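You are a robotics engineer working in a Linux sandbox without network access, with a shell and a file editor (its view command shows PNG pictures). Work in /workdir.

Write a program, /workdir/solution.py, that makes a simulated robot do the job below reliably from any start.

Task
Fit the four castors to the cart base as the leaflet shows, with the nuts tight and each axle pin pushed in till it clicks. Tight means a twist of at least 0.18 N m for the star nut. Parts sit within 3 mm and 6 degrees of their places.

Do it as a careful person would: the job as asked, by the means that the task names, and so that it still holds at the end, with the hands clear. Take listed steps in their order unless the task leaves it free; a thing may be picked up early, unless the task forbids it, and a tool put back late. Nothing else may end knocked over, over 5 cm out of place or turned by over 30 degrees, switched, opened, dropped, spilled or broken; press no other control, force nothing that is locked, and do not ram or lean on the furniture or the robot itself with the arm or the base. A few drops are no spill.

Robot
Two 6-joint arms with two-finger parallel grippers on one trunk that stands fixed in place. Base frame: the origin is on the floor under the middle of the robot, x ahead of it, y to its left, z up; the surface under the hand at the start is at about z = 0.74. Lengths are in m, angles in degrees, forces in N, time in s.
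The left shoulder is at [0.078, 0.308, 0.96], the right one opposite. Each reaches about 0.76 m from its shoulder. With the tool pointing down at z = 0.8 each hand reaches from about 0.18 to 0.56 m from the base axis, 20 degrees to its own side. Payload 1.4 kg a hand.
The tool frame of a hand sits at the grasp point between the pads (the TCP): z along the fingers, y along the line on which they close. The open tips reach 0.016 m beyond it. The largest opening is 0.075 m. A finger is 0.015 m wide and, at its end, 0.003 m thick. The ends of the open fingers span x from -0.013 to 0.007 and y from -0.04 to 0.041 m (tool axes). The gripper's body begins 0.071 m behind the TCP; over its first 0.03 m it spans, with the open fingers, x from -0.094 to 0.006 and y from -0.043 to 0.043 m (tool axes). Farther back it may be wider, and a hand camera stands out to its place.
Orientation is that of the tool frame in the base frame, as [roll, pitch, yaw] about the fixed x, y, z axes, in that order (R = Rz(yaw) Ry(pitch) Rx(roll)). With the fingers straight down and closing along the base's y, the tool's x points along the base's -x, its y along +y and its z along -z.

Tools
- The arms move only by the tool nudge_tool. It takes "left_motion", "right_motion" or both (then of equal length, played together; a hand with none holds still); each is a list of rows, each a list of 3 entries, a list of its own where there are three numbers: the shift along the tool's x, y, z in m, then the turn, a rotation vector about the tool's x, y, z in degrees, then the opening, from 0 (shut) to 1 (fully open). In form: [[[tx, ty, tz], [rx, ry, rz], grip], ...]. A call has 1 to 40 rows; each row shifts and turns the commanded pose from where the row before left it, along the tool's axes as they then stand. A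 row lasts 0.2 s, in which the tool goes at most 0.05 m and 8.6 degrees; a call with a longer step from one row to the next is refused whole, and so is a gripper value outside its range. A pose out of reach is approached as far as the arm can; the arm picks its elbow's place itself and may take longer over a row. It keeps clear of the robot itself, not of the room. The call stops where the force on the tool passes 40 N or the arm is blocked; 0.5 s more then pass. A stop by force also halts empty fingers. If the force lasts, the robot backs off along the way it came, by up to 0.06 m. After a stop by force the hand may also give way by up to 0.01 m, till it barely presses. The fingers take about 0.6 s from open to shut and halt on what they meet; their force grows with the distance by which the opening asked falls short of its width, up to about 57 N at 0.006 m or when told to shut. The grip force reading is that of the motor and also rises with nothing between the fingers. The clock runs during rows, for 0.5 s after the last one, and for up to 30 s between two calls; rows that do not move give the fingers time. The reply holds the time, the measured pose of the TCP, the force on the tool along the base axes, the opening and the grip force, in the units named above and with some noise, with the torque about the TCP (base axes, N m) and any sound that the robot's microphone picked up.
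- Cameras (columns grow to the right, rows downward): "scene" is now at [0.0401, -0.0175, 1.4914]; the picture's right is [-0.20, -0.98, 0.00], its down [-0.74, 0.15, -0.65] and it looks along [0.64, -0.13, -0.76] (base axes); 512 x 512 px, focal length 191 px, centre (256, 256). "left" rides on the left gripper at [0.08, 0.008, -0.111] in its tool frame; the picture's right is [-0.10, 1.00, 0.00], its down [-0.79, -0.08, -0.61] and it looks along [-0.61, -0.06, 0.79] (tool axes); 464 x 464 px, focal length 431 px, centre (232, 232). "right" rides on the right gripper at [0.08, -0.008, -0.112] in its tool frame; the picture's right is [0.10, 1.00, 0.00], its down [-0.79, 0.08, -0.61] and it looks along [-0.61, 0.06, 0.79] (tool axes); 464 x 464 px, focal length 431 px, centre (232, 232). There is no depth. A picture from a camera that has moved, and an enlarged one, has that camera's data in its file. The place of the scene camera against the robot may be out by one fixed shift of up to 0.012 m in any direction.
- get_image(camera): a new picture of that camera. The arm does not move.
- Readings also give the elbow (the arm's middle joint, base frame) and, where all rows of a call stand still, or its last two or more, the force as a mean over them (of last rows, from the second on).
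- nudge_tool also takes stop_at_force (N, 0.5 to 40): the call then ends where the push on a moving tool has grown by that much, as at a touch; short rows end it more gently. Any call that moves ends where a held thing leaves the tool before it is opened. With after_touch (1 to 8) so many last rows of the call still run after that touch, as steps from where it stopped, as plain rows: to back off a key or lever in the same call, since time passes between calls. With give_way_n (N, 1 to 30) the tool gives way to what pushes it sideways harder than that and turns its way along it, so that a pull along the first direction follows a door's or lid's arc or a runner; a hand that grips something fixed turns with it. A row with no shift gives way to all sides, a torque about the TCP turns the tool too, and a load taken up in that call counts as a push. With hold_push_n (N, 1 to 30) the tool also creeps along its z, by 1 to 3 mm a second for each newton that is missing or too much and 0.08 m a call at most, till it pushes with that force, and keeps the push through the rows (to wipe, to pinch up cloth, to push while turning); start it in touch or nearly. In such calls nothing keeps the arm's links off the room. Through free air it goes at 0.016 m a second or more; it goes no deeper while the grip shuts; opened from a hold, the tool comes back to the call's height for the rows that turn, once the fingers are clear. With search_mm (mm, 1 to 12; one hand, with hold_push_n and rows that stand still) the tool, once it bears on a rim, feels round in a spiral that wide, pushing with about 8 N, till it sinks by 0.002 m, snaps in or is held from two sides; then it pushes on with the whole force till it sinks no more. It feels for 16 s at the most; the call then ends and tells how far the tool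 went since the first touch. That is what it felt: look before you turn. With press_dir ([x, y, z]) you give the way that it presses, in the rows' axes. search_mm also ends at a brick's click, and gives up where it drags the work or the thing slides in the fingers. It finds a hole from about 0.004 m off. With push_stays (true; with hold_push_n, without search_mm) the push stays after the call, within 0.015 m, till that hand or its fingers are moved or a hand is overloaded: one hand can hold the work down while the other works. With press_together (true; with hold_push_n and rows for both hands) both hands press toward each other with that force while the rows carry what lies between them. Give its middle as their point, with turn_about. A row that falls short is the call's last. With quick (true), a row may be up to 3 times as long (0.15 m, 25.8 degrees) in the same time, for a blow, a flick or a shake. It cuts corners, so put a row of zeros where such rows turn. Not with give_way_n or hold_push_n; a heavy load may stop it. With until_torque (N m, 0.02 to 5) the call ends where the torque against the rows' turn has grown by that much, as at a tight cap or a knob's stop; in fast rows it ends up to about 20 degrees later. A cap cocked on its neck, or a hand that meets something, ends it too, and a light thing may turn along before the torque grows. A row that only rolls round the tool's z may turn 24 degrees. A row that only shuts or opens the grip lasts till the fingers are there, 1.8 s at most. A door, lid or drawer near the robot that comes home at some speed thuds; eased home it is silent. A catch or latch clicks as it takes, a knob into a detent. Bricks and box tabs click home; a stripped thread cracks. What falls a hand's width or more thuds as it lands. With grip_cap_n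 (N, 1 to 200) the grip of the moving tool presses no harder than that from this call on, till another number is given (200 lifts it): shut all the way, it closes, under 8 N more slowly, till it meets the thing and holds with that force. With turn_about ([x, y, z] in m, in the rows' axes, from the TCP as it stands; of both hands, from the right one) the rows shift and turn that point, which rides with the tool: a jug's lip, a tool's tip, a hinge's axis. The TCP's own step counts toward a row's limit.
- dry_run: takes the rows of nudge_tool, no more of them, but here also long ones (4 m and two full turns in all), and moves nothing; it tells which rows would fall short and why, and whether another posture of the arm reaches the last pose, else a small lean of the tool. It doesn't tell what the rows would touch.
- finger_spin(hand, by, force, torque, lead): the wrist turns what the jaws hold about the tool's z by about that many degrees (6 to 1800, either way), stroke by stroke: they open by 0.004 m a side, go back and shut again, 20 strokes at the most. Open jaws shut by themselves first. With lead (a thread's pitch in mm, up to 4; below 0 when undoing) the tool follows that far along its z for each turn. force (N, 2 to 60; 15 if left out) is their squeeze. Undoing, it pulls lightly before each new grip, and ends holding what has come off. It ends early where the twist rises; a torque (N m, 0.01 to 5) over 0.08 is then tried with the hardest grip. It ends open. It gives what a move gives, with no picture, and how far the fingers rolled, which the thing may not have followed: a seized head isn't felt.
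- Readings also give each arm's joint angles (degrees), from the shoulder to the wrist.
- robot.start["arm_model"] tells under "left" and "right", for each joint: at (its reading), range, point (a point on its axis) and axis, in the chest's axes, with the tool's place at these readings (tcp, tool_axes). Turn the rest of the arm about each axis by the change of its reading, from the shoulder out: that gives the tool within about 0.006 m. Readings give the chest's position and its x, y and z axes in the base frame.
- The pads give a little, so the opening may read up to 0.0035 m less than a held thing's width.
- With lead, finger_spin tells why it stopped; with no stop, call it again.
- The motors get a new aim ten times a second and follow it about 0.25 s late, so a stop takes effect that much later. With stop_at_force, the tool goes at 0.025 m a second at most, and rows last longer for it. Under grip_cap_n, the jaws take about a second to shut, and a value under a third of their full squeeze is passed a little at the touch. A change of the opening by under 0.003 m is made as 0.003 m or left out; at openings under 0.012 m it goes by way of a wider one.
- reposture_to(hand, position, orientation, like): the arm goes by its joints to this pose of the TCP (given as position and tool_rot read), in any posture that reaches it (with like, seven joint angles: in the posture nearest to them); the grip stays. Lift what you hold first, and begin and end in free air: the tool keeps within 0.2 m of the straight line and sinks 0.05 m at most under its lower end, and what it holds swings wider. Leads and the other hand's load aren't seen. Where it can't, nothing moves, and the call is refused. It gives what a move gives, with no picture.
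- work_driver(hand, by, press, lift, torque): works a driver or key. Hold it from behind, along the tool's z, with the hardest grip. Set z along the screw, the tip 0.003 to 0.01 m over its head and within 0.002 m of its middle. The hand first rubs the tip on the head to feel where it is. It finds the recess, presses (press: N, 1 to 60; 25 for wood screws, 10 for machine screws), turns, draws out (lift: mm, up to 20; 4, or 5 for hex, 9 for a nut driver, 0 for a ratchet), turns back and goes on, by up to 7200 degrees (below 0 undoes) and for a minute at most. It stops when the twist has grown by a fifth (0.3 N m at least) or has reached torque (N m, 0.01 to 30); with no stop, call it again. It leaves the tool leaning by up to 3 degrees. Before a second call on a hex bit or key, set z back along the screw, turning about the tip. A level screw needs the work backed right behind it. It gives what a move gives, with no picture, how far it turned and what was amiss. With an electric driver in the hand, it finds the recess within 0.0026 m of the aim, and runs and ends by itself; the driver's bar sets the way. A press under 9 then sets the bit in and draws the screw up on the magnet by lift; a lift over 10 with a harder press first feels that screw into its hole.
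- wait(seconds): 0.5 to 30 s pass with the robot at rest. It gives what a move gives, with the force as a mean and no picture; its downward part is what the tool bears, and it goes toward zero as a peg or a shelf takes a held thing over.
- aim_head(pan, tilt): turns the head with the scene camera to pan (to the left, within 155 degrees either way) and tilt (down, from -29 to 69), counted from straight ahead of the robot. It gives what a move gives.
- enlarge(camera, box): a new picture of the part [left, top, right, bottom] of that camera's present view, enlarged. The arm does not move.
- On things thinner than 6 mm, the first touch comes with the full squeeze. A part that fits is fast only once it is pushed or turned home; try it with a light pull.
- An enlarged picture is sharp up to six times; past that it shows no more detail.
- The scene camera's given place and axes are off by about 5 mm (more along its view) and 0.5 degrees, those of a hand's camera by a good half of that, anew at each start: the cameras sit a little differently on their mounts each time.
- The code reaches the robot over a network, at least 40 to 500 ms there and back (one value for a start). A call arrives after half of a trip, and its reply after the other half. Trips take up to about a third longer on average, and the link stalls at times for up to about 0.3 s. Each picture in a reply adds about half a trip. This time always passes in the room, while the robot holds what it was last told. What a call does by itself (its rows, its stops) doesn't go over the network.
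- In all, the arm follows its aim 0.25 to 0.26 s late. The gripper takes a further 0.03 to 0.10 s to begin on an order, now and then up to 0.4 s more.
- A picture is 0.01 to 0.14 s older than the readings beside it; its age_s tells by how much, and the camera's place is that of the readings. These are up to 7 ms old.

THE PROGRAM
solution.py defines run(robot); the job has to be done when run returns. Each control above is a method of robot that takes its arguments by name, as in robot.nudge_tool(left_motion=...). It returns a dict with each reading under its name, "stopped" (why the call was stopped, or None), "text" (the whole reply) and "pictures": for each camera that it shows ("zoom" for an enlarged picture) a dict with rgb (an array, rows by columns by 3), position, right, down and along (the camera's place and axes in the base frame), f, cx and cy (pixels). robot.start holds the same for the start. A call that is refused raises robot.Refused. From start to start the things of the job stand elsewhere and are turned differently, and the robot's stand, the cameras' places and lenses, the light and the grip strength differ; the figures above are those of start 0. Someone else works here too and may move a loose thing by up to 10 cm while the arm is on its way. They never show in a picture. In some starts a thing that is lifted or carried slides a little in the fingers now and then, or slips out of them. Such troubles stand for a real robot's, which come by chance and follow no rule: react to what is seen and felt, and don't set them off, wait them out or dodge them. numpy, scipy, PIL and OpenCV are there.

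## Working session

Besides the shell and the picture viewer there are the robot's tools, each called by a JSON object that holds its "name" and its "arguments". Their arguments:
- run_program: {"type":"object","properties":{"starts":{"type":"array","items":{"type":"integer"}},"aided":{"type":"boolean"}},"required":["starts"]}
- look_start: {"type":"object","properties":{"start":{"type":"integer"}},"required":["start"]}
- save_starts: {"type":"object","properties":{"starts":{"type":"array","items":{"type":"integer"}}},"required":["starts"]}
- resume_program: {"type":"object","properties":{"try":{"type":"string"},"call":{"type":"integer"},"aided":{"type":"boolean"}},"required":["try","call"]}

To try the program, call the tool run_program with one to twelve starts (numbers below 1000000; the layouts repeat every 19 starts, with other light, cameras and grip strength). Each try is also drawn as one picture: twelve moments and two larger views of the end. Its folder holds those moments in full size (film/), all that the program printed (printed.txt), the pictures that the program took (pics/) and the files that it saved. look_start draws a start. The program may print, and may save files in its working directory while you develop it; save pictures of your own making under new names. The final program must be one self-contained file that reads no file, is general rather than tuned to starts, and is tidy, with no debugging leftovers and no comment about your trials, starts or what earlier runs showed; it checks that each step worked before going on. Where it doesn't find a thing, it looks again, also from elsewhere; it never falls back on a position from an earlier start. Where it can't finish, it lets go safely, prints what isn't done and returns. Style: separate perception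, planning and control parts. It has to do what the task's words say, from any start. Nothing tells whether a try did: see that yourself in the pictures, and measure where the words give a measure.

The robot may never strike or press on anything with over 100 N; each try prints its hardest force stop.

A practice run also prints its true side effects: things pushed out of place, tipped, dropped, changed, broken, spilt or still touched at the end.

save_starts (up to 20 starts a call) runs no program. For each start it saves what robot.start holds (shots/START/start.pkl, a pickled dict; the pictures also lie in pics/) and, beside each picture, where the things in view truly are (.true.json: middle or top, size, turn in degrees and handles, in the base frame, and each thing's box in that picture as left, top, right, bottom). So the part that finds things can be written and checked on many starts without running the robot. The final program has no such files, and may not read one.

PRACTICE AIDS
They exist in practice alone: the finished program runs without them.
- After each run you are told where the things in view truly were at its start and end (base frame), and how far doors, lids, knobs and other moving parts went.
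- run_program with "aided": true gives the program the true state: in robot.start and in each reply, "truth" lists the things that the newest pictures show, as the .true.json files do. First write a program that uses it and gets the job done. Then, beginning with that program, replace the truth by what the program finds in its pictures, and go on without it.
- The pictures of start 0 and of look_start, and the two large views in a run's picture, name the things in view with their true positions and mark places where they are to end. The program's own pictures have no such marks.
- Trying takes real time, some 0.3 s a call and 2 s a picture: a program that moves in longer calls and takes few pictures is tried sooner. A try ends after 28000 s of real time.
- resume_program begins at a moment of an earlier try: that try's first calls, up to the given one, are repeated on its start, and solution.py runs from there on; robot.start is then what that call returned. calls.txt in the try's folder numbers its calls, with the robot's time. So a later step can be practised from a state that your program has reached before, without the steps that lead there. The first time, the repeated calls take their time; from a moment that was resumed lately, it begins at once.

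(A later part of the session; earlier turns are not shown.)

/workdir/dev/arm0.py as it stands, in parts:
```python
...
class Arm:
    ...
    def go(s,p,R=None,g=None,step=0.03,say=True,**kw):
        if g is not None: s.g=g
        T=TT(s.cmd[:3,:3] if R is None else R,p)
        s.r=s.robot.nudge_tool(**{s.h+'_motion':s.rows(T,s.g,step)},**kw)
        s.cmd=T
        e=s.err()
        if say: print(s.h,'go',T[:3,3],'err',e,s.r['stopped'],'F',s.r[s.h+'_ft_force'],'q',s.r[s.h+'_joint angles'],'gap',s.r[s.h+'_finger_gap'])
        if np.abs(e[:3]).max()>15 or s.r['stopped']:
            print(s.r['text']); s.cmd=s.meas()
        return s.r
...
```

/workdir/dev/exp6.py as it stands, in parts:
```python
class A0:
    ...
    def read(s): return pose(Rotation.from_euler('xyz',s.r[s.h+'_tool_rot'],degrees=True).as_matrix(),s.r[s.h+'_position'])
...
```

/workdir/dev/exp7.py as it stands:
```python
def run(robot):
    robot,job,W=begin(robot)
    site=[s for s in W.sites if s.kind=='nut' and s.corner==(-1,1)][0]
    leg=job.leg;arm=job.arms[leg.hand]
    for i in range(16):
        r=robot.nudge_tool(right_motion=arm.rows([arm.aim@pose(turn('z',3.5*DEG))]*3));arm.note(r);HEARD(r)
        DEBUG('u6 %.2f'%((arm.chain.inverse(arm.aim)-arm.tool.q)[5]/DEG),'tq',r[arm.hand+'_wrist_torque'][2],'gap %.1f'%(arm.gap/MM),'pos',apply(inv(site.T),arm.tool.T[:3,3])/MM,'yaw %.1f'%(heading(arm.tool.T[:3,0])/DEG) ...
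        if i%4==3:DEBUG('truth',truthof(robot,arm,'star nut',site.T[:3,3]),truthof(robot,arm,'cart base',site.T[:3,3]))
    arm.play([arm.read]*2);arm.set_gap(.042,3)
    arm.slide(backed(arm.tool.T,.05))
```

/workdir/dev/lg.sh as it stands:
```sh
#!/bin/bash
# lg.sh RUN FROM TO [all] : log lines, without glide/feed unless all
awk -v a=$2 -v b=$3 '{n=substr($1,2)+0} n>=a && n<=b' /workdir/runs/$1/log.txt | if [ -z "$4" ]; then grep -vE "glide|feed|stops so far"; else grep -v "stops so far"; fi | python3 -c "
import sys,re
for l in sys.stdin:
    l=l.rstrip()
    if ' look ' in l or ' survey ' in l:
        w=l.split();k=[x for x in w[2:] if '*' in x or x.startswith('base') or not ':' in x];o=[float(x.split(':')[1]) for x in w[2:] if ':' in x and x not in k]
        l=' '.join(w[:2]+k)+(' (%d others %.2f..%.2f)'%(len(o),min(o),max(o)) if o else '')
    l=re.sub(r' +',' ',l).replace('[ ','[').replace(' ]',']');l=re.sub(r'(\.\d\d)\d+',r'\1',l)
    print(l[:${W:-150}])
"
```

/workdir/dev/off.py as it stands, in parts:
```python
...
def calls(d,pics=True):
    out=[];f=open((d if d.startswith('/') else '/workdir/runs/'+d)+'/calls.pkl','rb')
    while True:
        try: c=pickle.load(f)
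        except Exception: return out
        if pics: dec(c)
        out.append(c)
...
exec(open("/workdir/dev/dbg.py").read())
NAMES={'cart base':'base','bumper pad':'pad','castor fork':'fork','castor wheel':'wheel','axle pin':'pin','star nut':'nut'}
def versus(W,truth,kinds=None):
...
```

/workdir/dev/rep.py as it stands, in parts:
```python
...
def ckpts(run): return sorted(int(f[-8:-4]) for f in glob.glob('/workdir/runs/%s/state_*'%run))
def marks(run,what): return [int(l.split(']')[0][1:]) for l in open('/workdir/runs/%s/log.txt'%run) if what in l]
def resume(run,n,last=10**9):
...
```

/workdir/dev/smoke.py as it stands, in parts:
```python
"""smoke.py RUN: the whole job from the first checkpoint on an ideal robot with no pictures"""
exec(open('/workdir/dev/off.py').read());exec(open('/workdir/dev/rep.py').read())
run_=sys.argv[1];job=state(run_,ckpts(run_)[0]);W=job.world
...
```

```bash
cd /workdir; for s in 110 113 115 117 118 119 120; do echo "== $s"; n=$(grep -a "===== pin" runs/023_start$s/log.txt | tail -1 | tr -d '[' | cut -d']' -f1); W=100 dev/lg.sh 023_start$s $n 9999 | grep -vE " look | push |adopt|hover|survey|HEARD None \['heard: snap|held|slid" | head -13; done; grep -ah "placed pin" runs/02[13]*/log.txt | awk '{gsub(/\[ */,"",$0); print $4,$5}' | tr '\n' ';'
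```

```text
== 110
[1660] ===== pin (-1, 1) [0.33 0.09]
[1660] pick pin [0.64 -0.35 0.76] (-1, 1) start 0.3 total 1.1 right grip 5 30 0
[1672] gripped pin gap 12.3 short 0.4
[1674] drop pin 0.9 0 [0.32 0.09]
[1687] gate pin aim 0.5 [-29.96 -0.23 -0.65] 0.3 true-belief [203.9 -252. 0.6]
[1697] entered pin left 17.8 [-27.78 1.97 -0.65] 1.6 true-belief [201.7 -254.3 0.8]
[1710] gate pin aim 1.8 [-28.9 0.83 1.52] 0.3 true-belief [202.8 -253.1 -1.5]
[1721] entered pin left 9.9 [-19.91 -0.89 1.03] 1.2 true-belief [193.8 -251.4 -0.9]
[1722] HEARD None ['heard: thud']
[1724] placed pin 0.07 [-19.91 -0.89 1.03] 1.2
[1735] squeezed gap 31.5 False
[1738] TROUBLE the pin does not sit in its place
[1744] pick pin [0.55 -0.18 0.75] (-1, 1) start 0.2 total 7.4 right grip 12 20 118
== 113
[1778] ===== pin (-1, 1) [0.32 0.14]
[1778] pick pin [0.63 -0.3 0.76] (-1, 1) start 0.3 total 1.1 right grip 5 30 0
[1790] gripped pin gap 15.6 short -1.8
[1792] TROUBLE the fingers did not get hold of the pin
[1792] pick pin [0.63 -0.3 0.76] (-1, 1) start 0.8 total 1.7 right grip 4 20 0
[1804] gripped pin gap 12.3 short 2.1
[1806] drop pin 0.7 0 [0.31 0.14]
[1808] drop pin 7.2 3 [0.41 0.01]
[1823] pick pin [0.42 0.02 0.78] (-1, 1) start 0.3 total 1.0 left grip 4 20 0
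[1826] pick pin [0.43 0.02 0.78] (-1, 1) start 0.3 total 1.0 left grip 4 20 0
[1837] gripped pin gap 12.3 short 1.3
[1839] drop pin 0.5 0 [0.31 0.14]
[1851] gate pin aim 0.5 [-30.72 0.9 -0.85] 0.3 true-belief [210.1 -249.7 0.9]
== 115
[1743] ===== pin (-1, 1) [0.33 0.02]
[1743] pick pin [0.64 -0.4 0.76] (-1, 1) start 0.4 total 1.5 right grip 5 30 0
[1755] gripped pin gap 12.5 short 2.1
[1757] drop pin 0.7 0 [0.32 0.02]
[1770] gate pin aim 0.5 [-29.77 1.16 1.26] 0.2 true-belief [205.9 -252.1 -1.5]
[1781] entered pin left 9.7 [-19.65 -0.02 0.55] 1.0 true-belief [194.8 -251. -0.6]
[1782] HEARD None ['heard: thud, thud']
[1784] placed pin 0.09 [-19.65 -0.02 0.55] 1.0
[1798] squeezed gap 31.7 False
[1801] TROUBLE the pin does not sit in its place
[1807] pick pin [0.56 -0.26 0.75] (-1, 1) start 0.4 total 7.5 right grip 11 10 94
[1809] TROUBLE the pin is no longer where it was
[1814] pick pin [0.56 -0.26 0.75] (-1, 1) start 0.4 total 7.5 right grip 11 10 94
== 117
[1940] ===== pin (-1, 1) [0.33 0.04]
[1940] pick pin [0.66 -0.37 0.76] (-1, 1) start 0.5 total 1.1 right grip 5 30 0
[1952] gripped pin gap 12.0 short -0.6
[1954] drop pin 0.3 0 [0.32 0.04]
[1967] gate pin aim 0.5 [-29.09 0.43 1.04] 0.5 true-belief [185.7 -2.7 -1.1]
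[1978] entered pin left 9.7 [-19.65 -0.81 1.15] 1.3 true-belief [176.2 -1.8 -1.1]
[1979] HEARD None ['heard: thud, thud']
[1981] placed pin 0.09 [-19.65 -0.81 1.15] 1.3
[1992] squeezed gap 31.7 False
[1995] TROUBLE the pin does not sit in its place
[2003] grab pin [0.43 -0.32 0.75] 5.5 ('right', 10, 0.01) [1.73 2. 3. 4.]
[2007] TROUBLE the pin is no longer where it was
[2014] grab pin [0.38 -0.19 0.78] inf None []
== 118
[1790] ===== pin (-1, 1) [0.33 0.12]
[1794] TROUBLE the pin is no longer where it was
[1802] pick pin [0.4 -0.2 0.75] (-1, 1) start 0.4 total 1.2 right grip 4 20 0
[1805] TROUBLE the pin is no longer where it was
[1812] TROUBLE the pin is no longer where it was
[1819] TROUBLE the pin is no longer where it was
[1826] TROUBLE the pin is no longer where it was
[1834] TROUBLE the pin is no longer where it was
[1842] grab pin [0.37 -0.11 0.78] inf None []
[1842] grab pin [0.37 -0.11 0.78] inf None []
[1847] TROUBLE no pin can be got at
[1849] TROUBLE the pin is no longer where it was
[1856] TROUBLE the pin is no longer where it was
== 119
[1950] ===== pin (-1, 1) [0.34 0.11]
[1950] pick pin [0.66 -0.33 0.76] (-1, 1) start 0.4 total 1.1 right grip 5 30 0
[1962] gripped pin gap 12.5 short 2.2
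[1964] drop pin 0.8 0 [0.33 0.11]
[1977] gate pin aim 0.5 [-30. -2.24 0.45] 0.4 true-belief [40. -251.9 -0.6]
[1987] entered pin left 16.9 [-26.89 2.01 8.07] 1.1 true-belief [36.9 -256.2 -8.]
[2000] gate pin aim 1.8 [-28.9 -0.09 4.73] 0.2 true-belief [39. -254. -4.8]
[2009] entered pin left 16.8 [-26.83 2.26 7.06] 1.0 true-belief [36.9 -256.5 -7.1]
[2022] gate pin aim -1.0 [-29.16 -0.9 1.64] 0.3 true-belief [39.2 -253.3 -1.7]
[2031] entered pin left 16.8 [-26.76 2.09 5.65] 0.7 true-belief [35.8 -256.3 -5.7]
[2044] gate pin aim 0.5 [-28.12 0.21 2.39] 2.3 true-belief [37.2 -254.2 -2.7]
[2054] entered pin left 15.0 [-25.02 2.41 8.43] 0.3 true-belief [34. -256.6 -8.5]
[2067] gate pin aim 3.0 [-27.93 1.08 8.26] 0.1 true-belief [37. -255.2 -8.4]
== 120
[1907] ===== pin (-1, 1) [0.32 0.04]
[1907] pick pin [0.63 -0.39 0.76] (-1, 1) start 0.3 total 1.6 right grip 5 30 0
[1919] gripped pin gap 15.7 short -0.6
[1921] TROUBLE the fingers did not get hold of the pin
[1921] pick pin [0.63 -0.39 0.76] (-1, 1) start 0.7 total 1.5 right grip 4 20 0
[1933] gripped pin gap 12.3 short 0.8
[1935] drop pin 0.6 0 [0.31 0.04]
[1947] gate pin aim 0.5 [-29.16 1.03 0.43] 0.4 true-belief [201.2 -256.2 -0.5]
[1958] entered pin left 9.2 [-19.2 -0.49 0.35] 1.2 true-belief [190.2 -254.7 -0.2]
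[1959] HEARD None ['heard: thud']
[1961] placed pin 0.04 [-19.2 -0.49 0.35] 1.2
[1972] squeezed gap 31.9 False
[1975] TROUBLE the pin does not sit in its place
0.7866394284324076 -15.81;0.7438419767600006 -17.54;0.7999460446212354 -15.63;0.7404848338365307 -16.72;0.7814967483757219 -12.25;0.74022865641925 -13.34;0.6819221673902529 -18.57;0.8126672636134867 -14.62;0.7718056889095862 -14.7;0.6929735973469667 -16.24;0.7147712002795219 -12.02;0.7956776916464301 -13.42;0.7499820211077006 -16.02;0.721067260767412 -10.86;0.6933553403864062 -15.99;0.2995027897676048 -11.27;0.7689112427539421 -16.86;0.6877112330468165 -18.45;0.7880234359883092 -12.08;0.07854675379155197 -19.91;0.7653185194455885 -17.15;0.053512907439292316 -19.57;0.06763306758202474 -18.62;0.05963476637360062 -20.32;0.0077213441787629495 -21.07;0.7623877829196923 -15.1;0.060157999401614086 -19.43;0.10574218468450275 -19.;0.031721720408671765 -19.58;0.8049475294190231 -15.28;0.13115255117388402 -19.39;0.6991682159558045 -17.26;0.014078096195948974 -17.67;0.023380656961477186 -20.42;0.7751926488243692 -13.52;0.7287703001258212 -14.95;0.6979450236884159 -17.48;0.09619422519019896 -19.65;0.06953975029435926 -20.7;0.7778119201445883 -16.09;0.7279565312044451 -18.97;0.7525604638025933 -16.91;0.0993549800376933 -19.65;0.7754221601196288 -16.95;0.7943169566441266 -16.83;0.03369230300277317 -21.17;0.24474109980264186 -20.23;0.7273227721638393 -14.98;0.00031433980127587796 -20.84;0.7526995524927771 -15.87;0.12595546171299393 -19.46;0.05796949645229626 -18.7;0.7636552551062132 -17.05;0.679356691467887 -16.35;0.04383586668610736 -19.84;0.7509249026375363 -16.43;0.03867775518432771 -18.5;0.7526774466620594 -16.26;0.7730017139636481 -12.67;0.04569319259805033 -19.2;0.005753733534629031 -21.3;0.0027123844781246466 -19.69;0.06672996057151165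 -19.75;0.10933689252863618 -19.25;0.7722019071426502 -12.86;None -11.08;0.02547268142634107 -21.09;0.6686340227382551 -17.37;
```

```bash
cd /workdir; cat > dev/pushes.py <<'E'
exec(open('/workdir/dev/off.py').read())
import re
for run in sys.argv[1:]:
    C=calls(run,False);L=open('runs/%s/log.txt'%run).read().split('\n');cur=None
    def base(n):
        for k in range(n,n-30,-1):
            for t in C[k][2].get('truth') or []:
                if t['name']=='cart base': return np.array(t['centre'])[:2]
        return np.zeros(2)
    for l in L:
        w=l.replace('[ ','[').split()
        if len(w)<3: continue
        if w[1]=='=====': site=''.join(w[3:5])
        if w[1]=='gate' and w[2]=='pin': cur=[];n0=int(w[0][1:-1]);g=np.array([float(x) for x in re.findall(r'-?\d+\.\d*',l.split('aim')[1])[:4]])
        if w[1]=='push' and cur is not None: cur.append((float(w[2]),float(w[4]),int(w[0][1:-1])))
        if w[1]=='entered' and w[2]=='pin':
            n=int(w[0][1:-1]);h='right' if 'right_motion' in C[cur[0][2]][1] else 'left'
            F=np.array(C[cur[-1][2]][2][h+'_ft_force'])-C[cur[0][2]][2][h+'_ft_force'];e=[float(x) for x in re.findall(r'-?\d+\.\d*',l.split('left')[1])[:4]]
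            print(run[-3:],n0,site,'gate %4.1f %4.1f |'%(g[2],g[3]),' '.join('%.0f'%c[1] for c in cur),'| end %.1f (%.1f %.1f) F'%(e[0],e[2],e[3]),F.round().astype(int),'base',np.round((base(n)-base(n0))*1e3).astype(int));cur=None
E
python3 dev/pushes.py 023_start110 023_start113 023_start115 023_start120 | sed 's/  */ /g'
```

```text
110 1374 (1,-1) gate 2.4 0.2 | 19 18 18 18 18 18 18 | end 18.9 (0.3 6.2) F [ 2 0 -3] base [0 0]
110 1396 (1,-1) gate 1.0 3.1 | 19 18 18 18 18 18 17 | end 20.4 (-0.2 10.2) F [2 1 1] base [0 0]
110 1418 (1,-1) gate 1.0 -0.8 | 17 14 12 12 12 12 11 10 10 | end 11.6 (-0.4 -0.8) F [ 2 0 -2] base [0 0]
110 1442 (1,-1) gate 2.2 0.7 | 18 18 18 17 16 17 16 | end 21.6 (-0.1 12.1) F [ 1 0 -1] base [0 0]
110 1464 (1,-1) gate 1.0 3.8 | 18 17 17 17 16 15 15 15 | end 18.8 (1.5 13.2) F [0 0 0] base [-1 0]
110 1487 (1,-1) gate -0.7 -0.9 | 14 11 10 8 8 8 7 6 5 5 | end 7.8 (-0.4 -1.0) F [3 0 1] base [0 0]
110 1543 (1,1) gate 0.8 0.3 | 16 11 9 8 7 7 6 5 4 4 | end 6.8 (-0.8 1.9) F [-4 0 2] base [1 0]
110 1630 (-1,-1) gate 0.1 1.9 | 18 18 17 16 9 7 6 5 4 3 0 | end 2.1 (-0.1 -0.6) F [2 0 1] base [-1 0]
110 1687 (-1,1) gate -0.2 -0.7 | 17 16 16 16 16 15 15 15 | end 17.8 (2.0 -0.7) F [-4 1 2] base [0 0]
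110 1710 (-1,1) gate 0.8 1.5 | 15 12 10 10 9 9 8 8 7 | end 9.9 (-0.9 1.0) F [-3 0 1] base [0 0]
113 1556 (1,-1) gate 0.3 0.5 | 16 14 10 8 7 7 6 5 5 4 | end 6.2 (0.5 2.2) F [2 0 1] base [0 0]
113 1612 (1,1) gate -0.9 -0.3 | 17 12 9 9 8 8 8 7 7 7 | end 9.4 (-0.1 0.5) F [-1 0 0] base [0 0]
113 1727 (-1,-1) gate -0.5 -0.0 | 17 17 16 16 16 16 15 | end 16.3 (-0.8 2.6) F [ 3 -2 0] base [0 0]
113 1749 (-1,-1) gate -0.6 2.6 | 15 12 9 8 7 7 6 6 5 5 | end 7.2 (-0.3 2.5) F [3 0 2] base [0 0]
113 1851 (-1,1) gate 0.9 -0.8 | 14 10 8 7 7 6 6 6 6 | end 7.7 (0.1 -0.8) F [-3 0 -1] base [0 0]
115 1376 (1,-1) gate -0.3 0.0 | 16 16 16 16 15 14 14 14 | end 15.9 (-0.3 0.5) F [ 2 0 -3] base [0 0]
115 1399 (1,-1) gate 0.1 2.3 | 18 18 17 17 17 16 16 | end 17.9 (-1.2 8.5) F [2 1 1] base [0 0]
115 1421 (1,-1) gate 0.6 -1.6 | 16 11 11 11 10 10 9 9 9 | end 10.4 (-0.2 -0.2) F [ 1 -2 0] base [0 0]
115 1527 (1,-1) gate -0.5 0.4 | 15 14 14 13 7 5 5 4 4 2 | end 3.2 (0.1 0.0) F [ 5 1 -1] base [0 0]
115 1583 (1,1) gate -0.6 -0.8 | 18 17 17 17 16 16 16 | end 16.4 (-0.8 -3.8) F [-3 -1 1] base [0 0]
115 1605 (1,1) gate 0.2 1.4 | 16 14 11 8 7 6 6 4 2 2 2 | end 3.4 (-0.1 0.5) F [-6 -1 1] base [0 0]
115 1692 (-1,-1) gate 0.3 0.5 | 18 18 17 17 16 16 16 | end 18.7 (-0.4 2.3) F [ 1 -1 -1] base [0 0]
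115 1714 (-1,-1) gate -0.4 1.6 | 16 12 9 9 8 8 8 7 6 6 | end 8.0 (-0.0 1.9) F [ 1 -1 0] base [0 0]
115 1770 (-1,1) gate 1.2 1.3 | 16 13 10 9 9 8 8 8 8 | end 9.7 (-0.0 0.6) F [-5 0 1] base [0 0]
120 1622 (1,-1) gate 1.1 0.8 | 17 17 16 14 8 7 7 6 6 5 | end 7.2 (1.3 2.8) F [2 0 1] base [0 0]
120 1678 (1,1) gate -0.0 0.6 | 14 10 8 8 7 7 7 6 6 | end 8.5 (-0.7 0.1) F [-5 0 2] base [0 0]
120 1776 (1,1) gate -0.2 0.7 | 14 10 8 8 7 7 7 6 4 3 | end 5.7 (0.2 0.3) F [-3 0 0] base [0 0]
120 1876 (-1,-1) gate 0.6 0.9 | 18 17 17 16 16 9 7 7 6 4 3 2 | end 2.5 (-0.3 -0.5) F [2 0 0] base [0 0]
120 1947 (-1,1) gate 1.0 0.4 | 15 15 14 14 9 8 7 7 7 | end 9.2 (-0.5 0.3) F [-2 2 2] base [0 0]
```

```bash
cd /workdir; grep -ln "search_mm\|hold_push_n" dev/*.py src*/*.py 2>/dev/null; grep -n "search_mm\|hold_push_n" dev/exp*.py | cut -c1-220 | head; for s in 111 116 114; do echo "== $s"; n=$(grep -a "===== nut" runs/023_start$s/log.txt | tail -1 | tr -d '[' | cut -d']' -f1); W=115 dev/lg.sh 023_start$s $n 9999 | grep -vE " look | push |hover|stroke| end |wrench" | head -16; done
```

```text
== 111
[897] nut height 0.4 seen [-0.01 -0.09 0.75]
[897] ===== nut (-1, 1) [0.34 0.09]
[900] adopt nut 1 1 [0.4 0.43 0.31 0.22 0.01 0.01 0.]
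[900] TROUBLE the nut is no longer where it was
[905] adopt nut 1 0 [0.47 0.58 0.42 0.08 0.19 0. 0.]
[905] survey base:0.81 lost [] (21 others 0.51..0.84)
[905] pick nut [0.3 0.57 0.75] (-1, 1) start 3.7 total 3.7 left grip 2 0 0
[910] adopt nut 1 1 [0.3 0.02 0.]
[910] TROUBLE the nut is no longer where it was
[916] adopt nut 1 0 [0.44 0.52 0.38 0.14 0.19 0. 0.]
[916] survey base:0.81 lost [] (21 others 0.46..0.84)
[918] adopt nut 1 1 [0.26 0.26 0.16 0.05]
[918] TROUBLE the nut is no longer where it was
[924] adopt nut 1 0 [0.38 0.46 0.46 0.14 0.19 0. 0.]
[924] survey base:0.82 lost [] (21 others 0.49..0.84)
[924] pick nut [0.35 0.58 0.75] (-1, 1) start 1.7 total 1.7 left grip 2 0 0
== 116
[1002] nut height 0.3 seen [-0.64 -0.2 0.23]
[1002] ===== nut (-1, 1) [0.34 0.11]
[1004] grab nut [0.77 -0.23 0.75] inf None []
[1004] grab nut [0.77 -0.23 0.75] inf None []
[1004] grab nut [0.77 -0.23 0.75] inf None []
[1004] grab nut [0.77 -0.23 0.75] inf None []
[1004] grab nut [0.77 -0.23 0.75] inf None []
[1004] grab nut [0.77 -0.23 0.75] inf None []
[1004] grab nut [0.77 -0.23 0.75] inf None []
[1004] grab nut [0.77 -0.23 0.75] inf None []
[1004] grab nut [0.77 -0.23 0.75] inf None []
[1004] grab nut [0.77 -0.23 0.75] inf None []
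[1004] grab nut [0.77 -0.23 0.75] inf None []
[1004] grab nut [0.77 -0.23 0.75] inf None []
[1009] survey base:0.76 lost [] (21 others 0.54..0.85)
[1009] TROUBLE no nut can be got at
== 114
[2129] nut height 0.1 seen [0.08 -0. 0.45]
[2129] ===== nut (-1, 1) [0.35 -0.03]
[2131] adopt nut 1 0 [0.48 0.31 0.1]
[2131] grab nut [0.7 -0.32 0.75] inf None []
[2131] grab nut [0.7 -0.32 0.75] 16.1 ('right', 54, 0.02) [5.26 3. 3. 0.]
[2131] grab wheel [0.64 -0.29 0.77] 2.5 ('right', 26, 0.05) [0.38 0. 6.5 0.]
[2141] gripped wheel gap 73.9 short 10.2
[2143] TROUBLE the fingers did not get hold of the wheel
[2143] grab nut [0.7 -0.32 0.75] inf None []
[2143] grab nut [0.7 -0.32 0.75] 17.1 ('right', 54, 0.02) [10.82 1. 3. 4.]
[2143] grab wheel [0.64 -0.29 0.77] 2.8 ('right', 10, 0.02) [14.42 3. 6.5 0.]
[2155] gripped wheel gap 19.8 short -0.1
[2157] held wheel 0.37 gap 19.8 vs grip [-0.83 0.13 -0.9 -0.05 0. 0.16]
[2157] unload 0.0 [0.38 -0.09 0.8] 0.21 [-0. -0. -1.]
[2173] grab nut [0.7 -0.32 0.75] 16.2 ('right', 54, 0.02) [5.95 3. 3. 0.]
[2176] look
```

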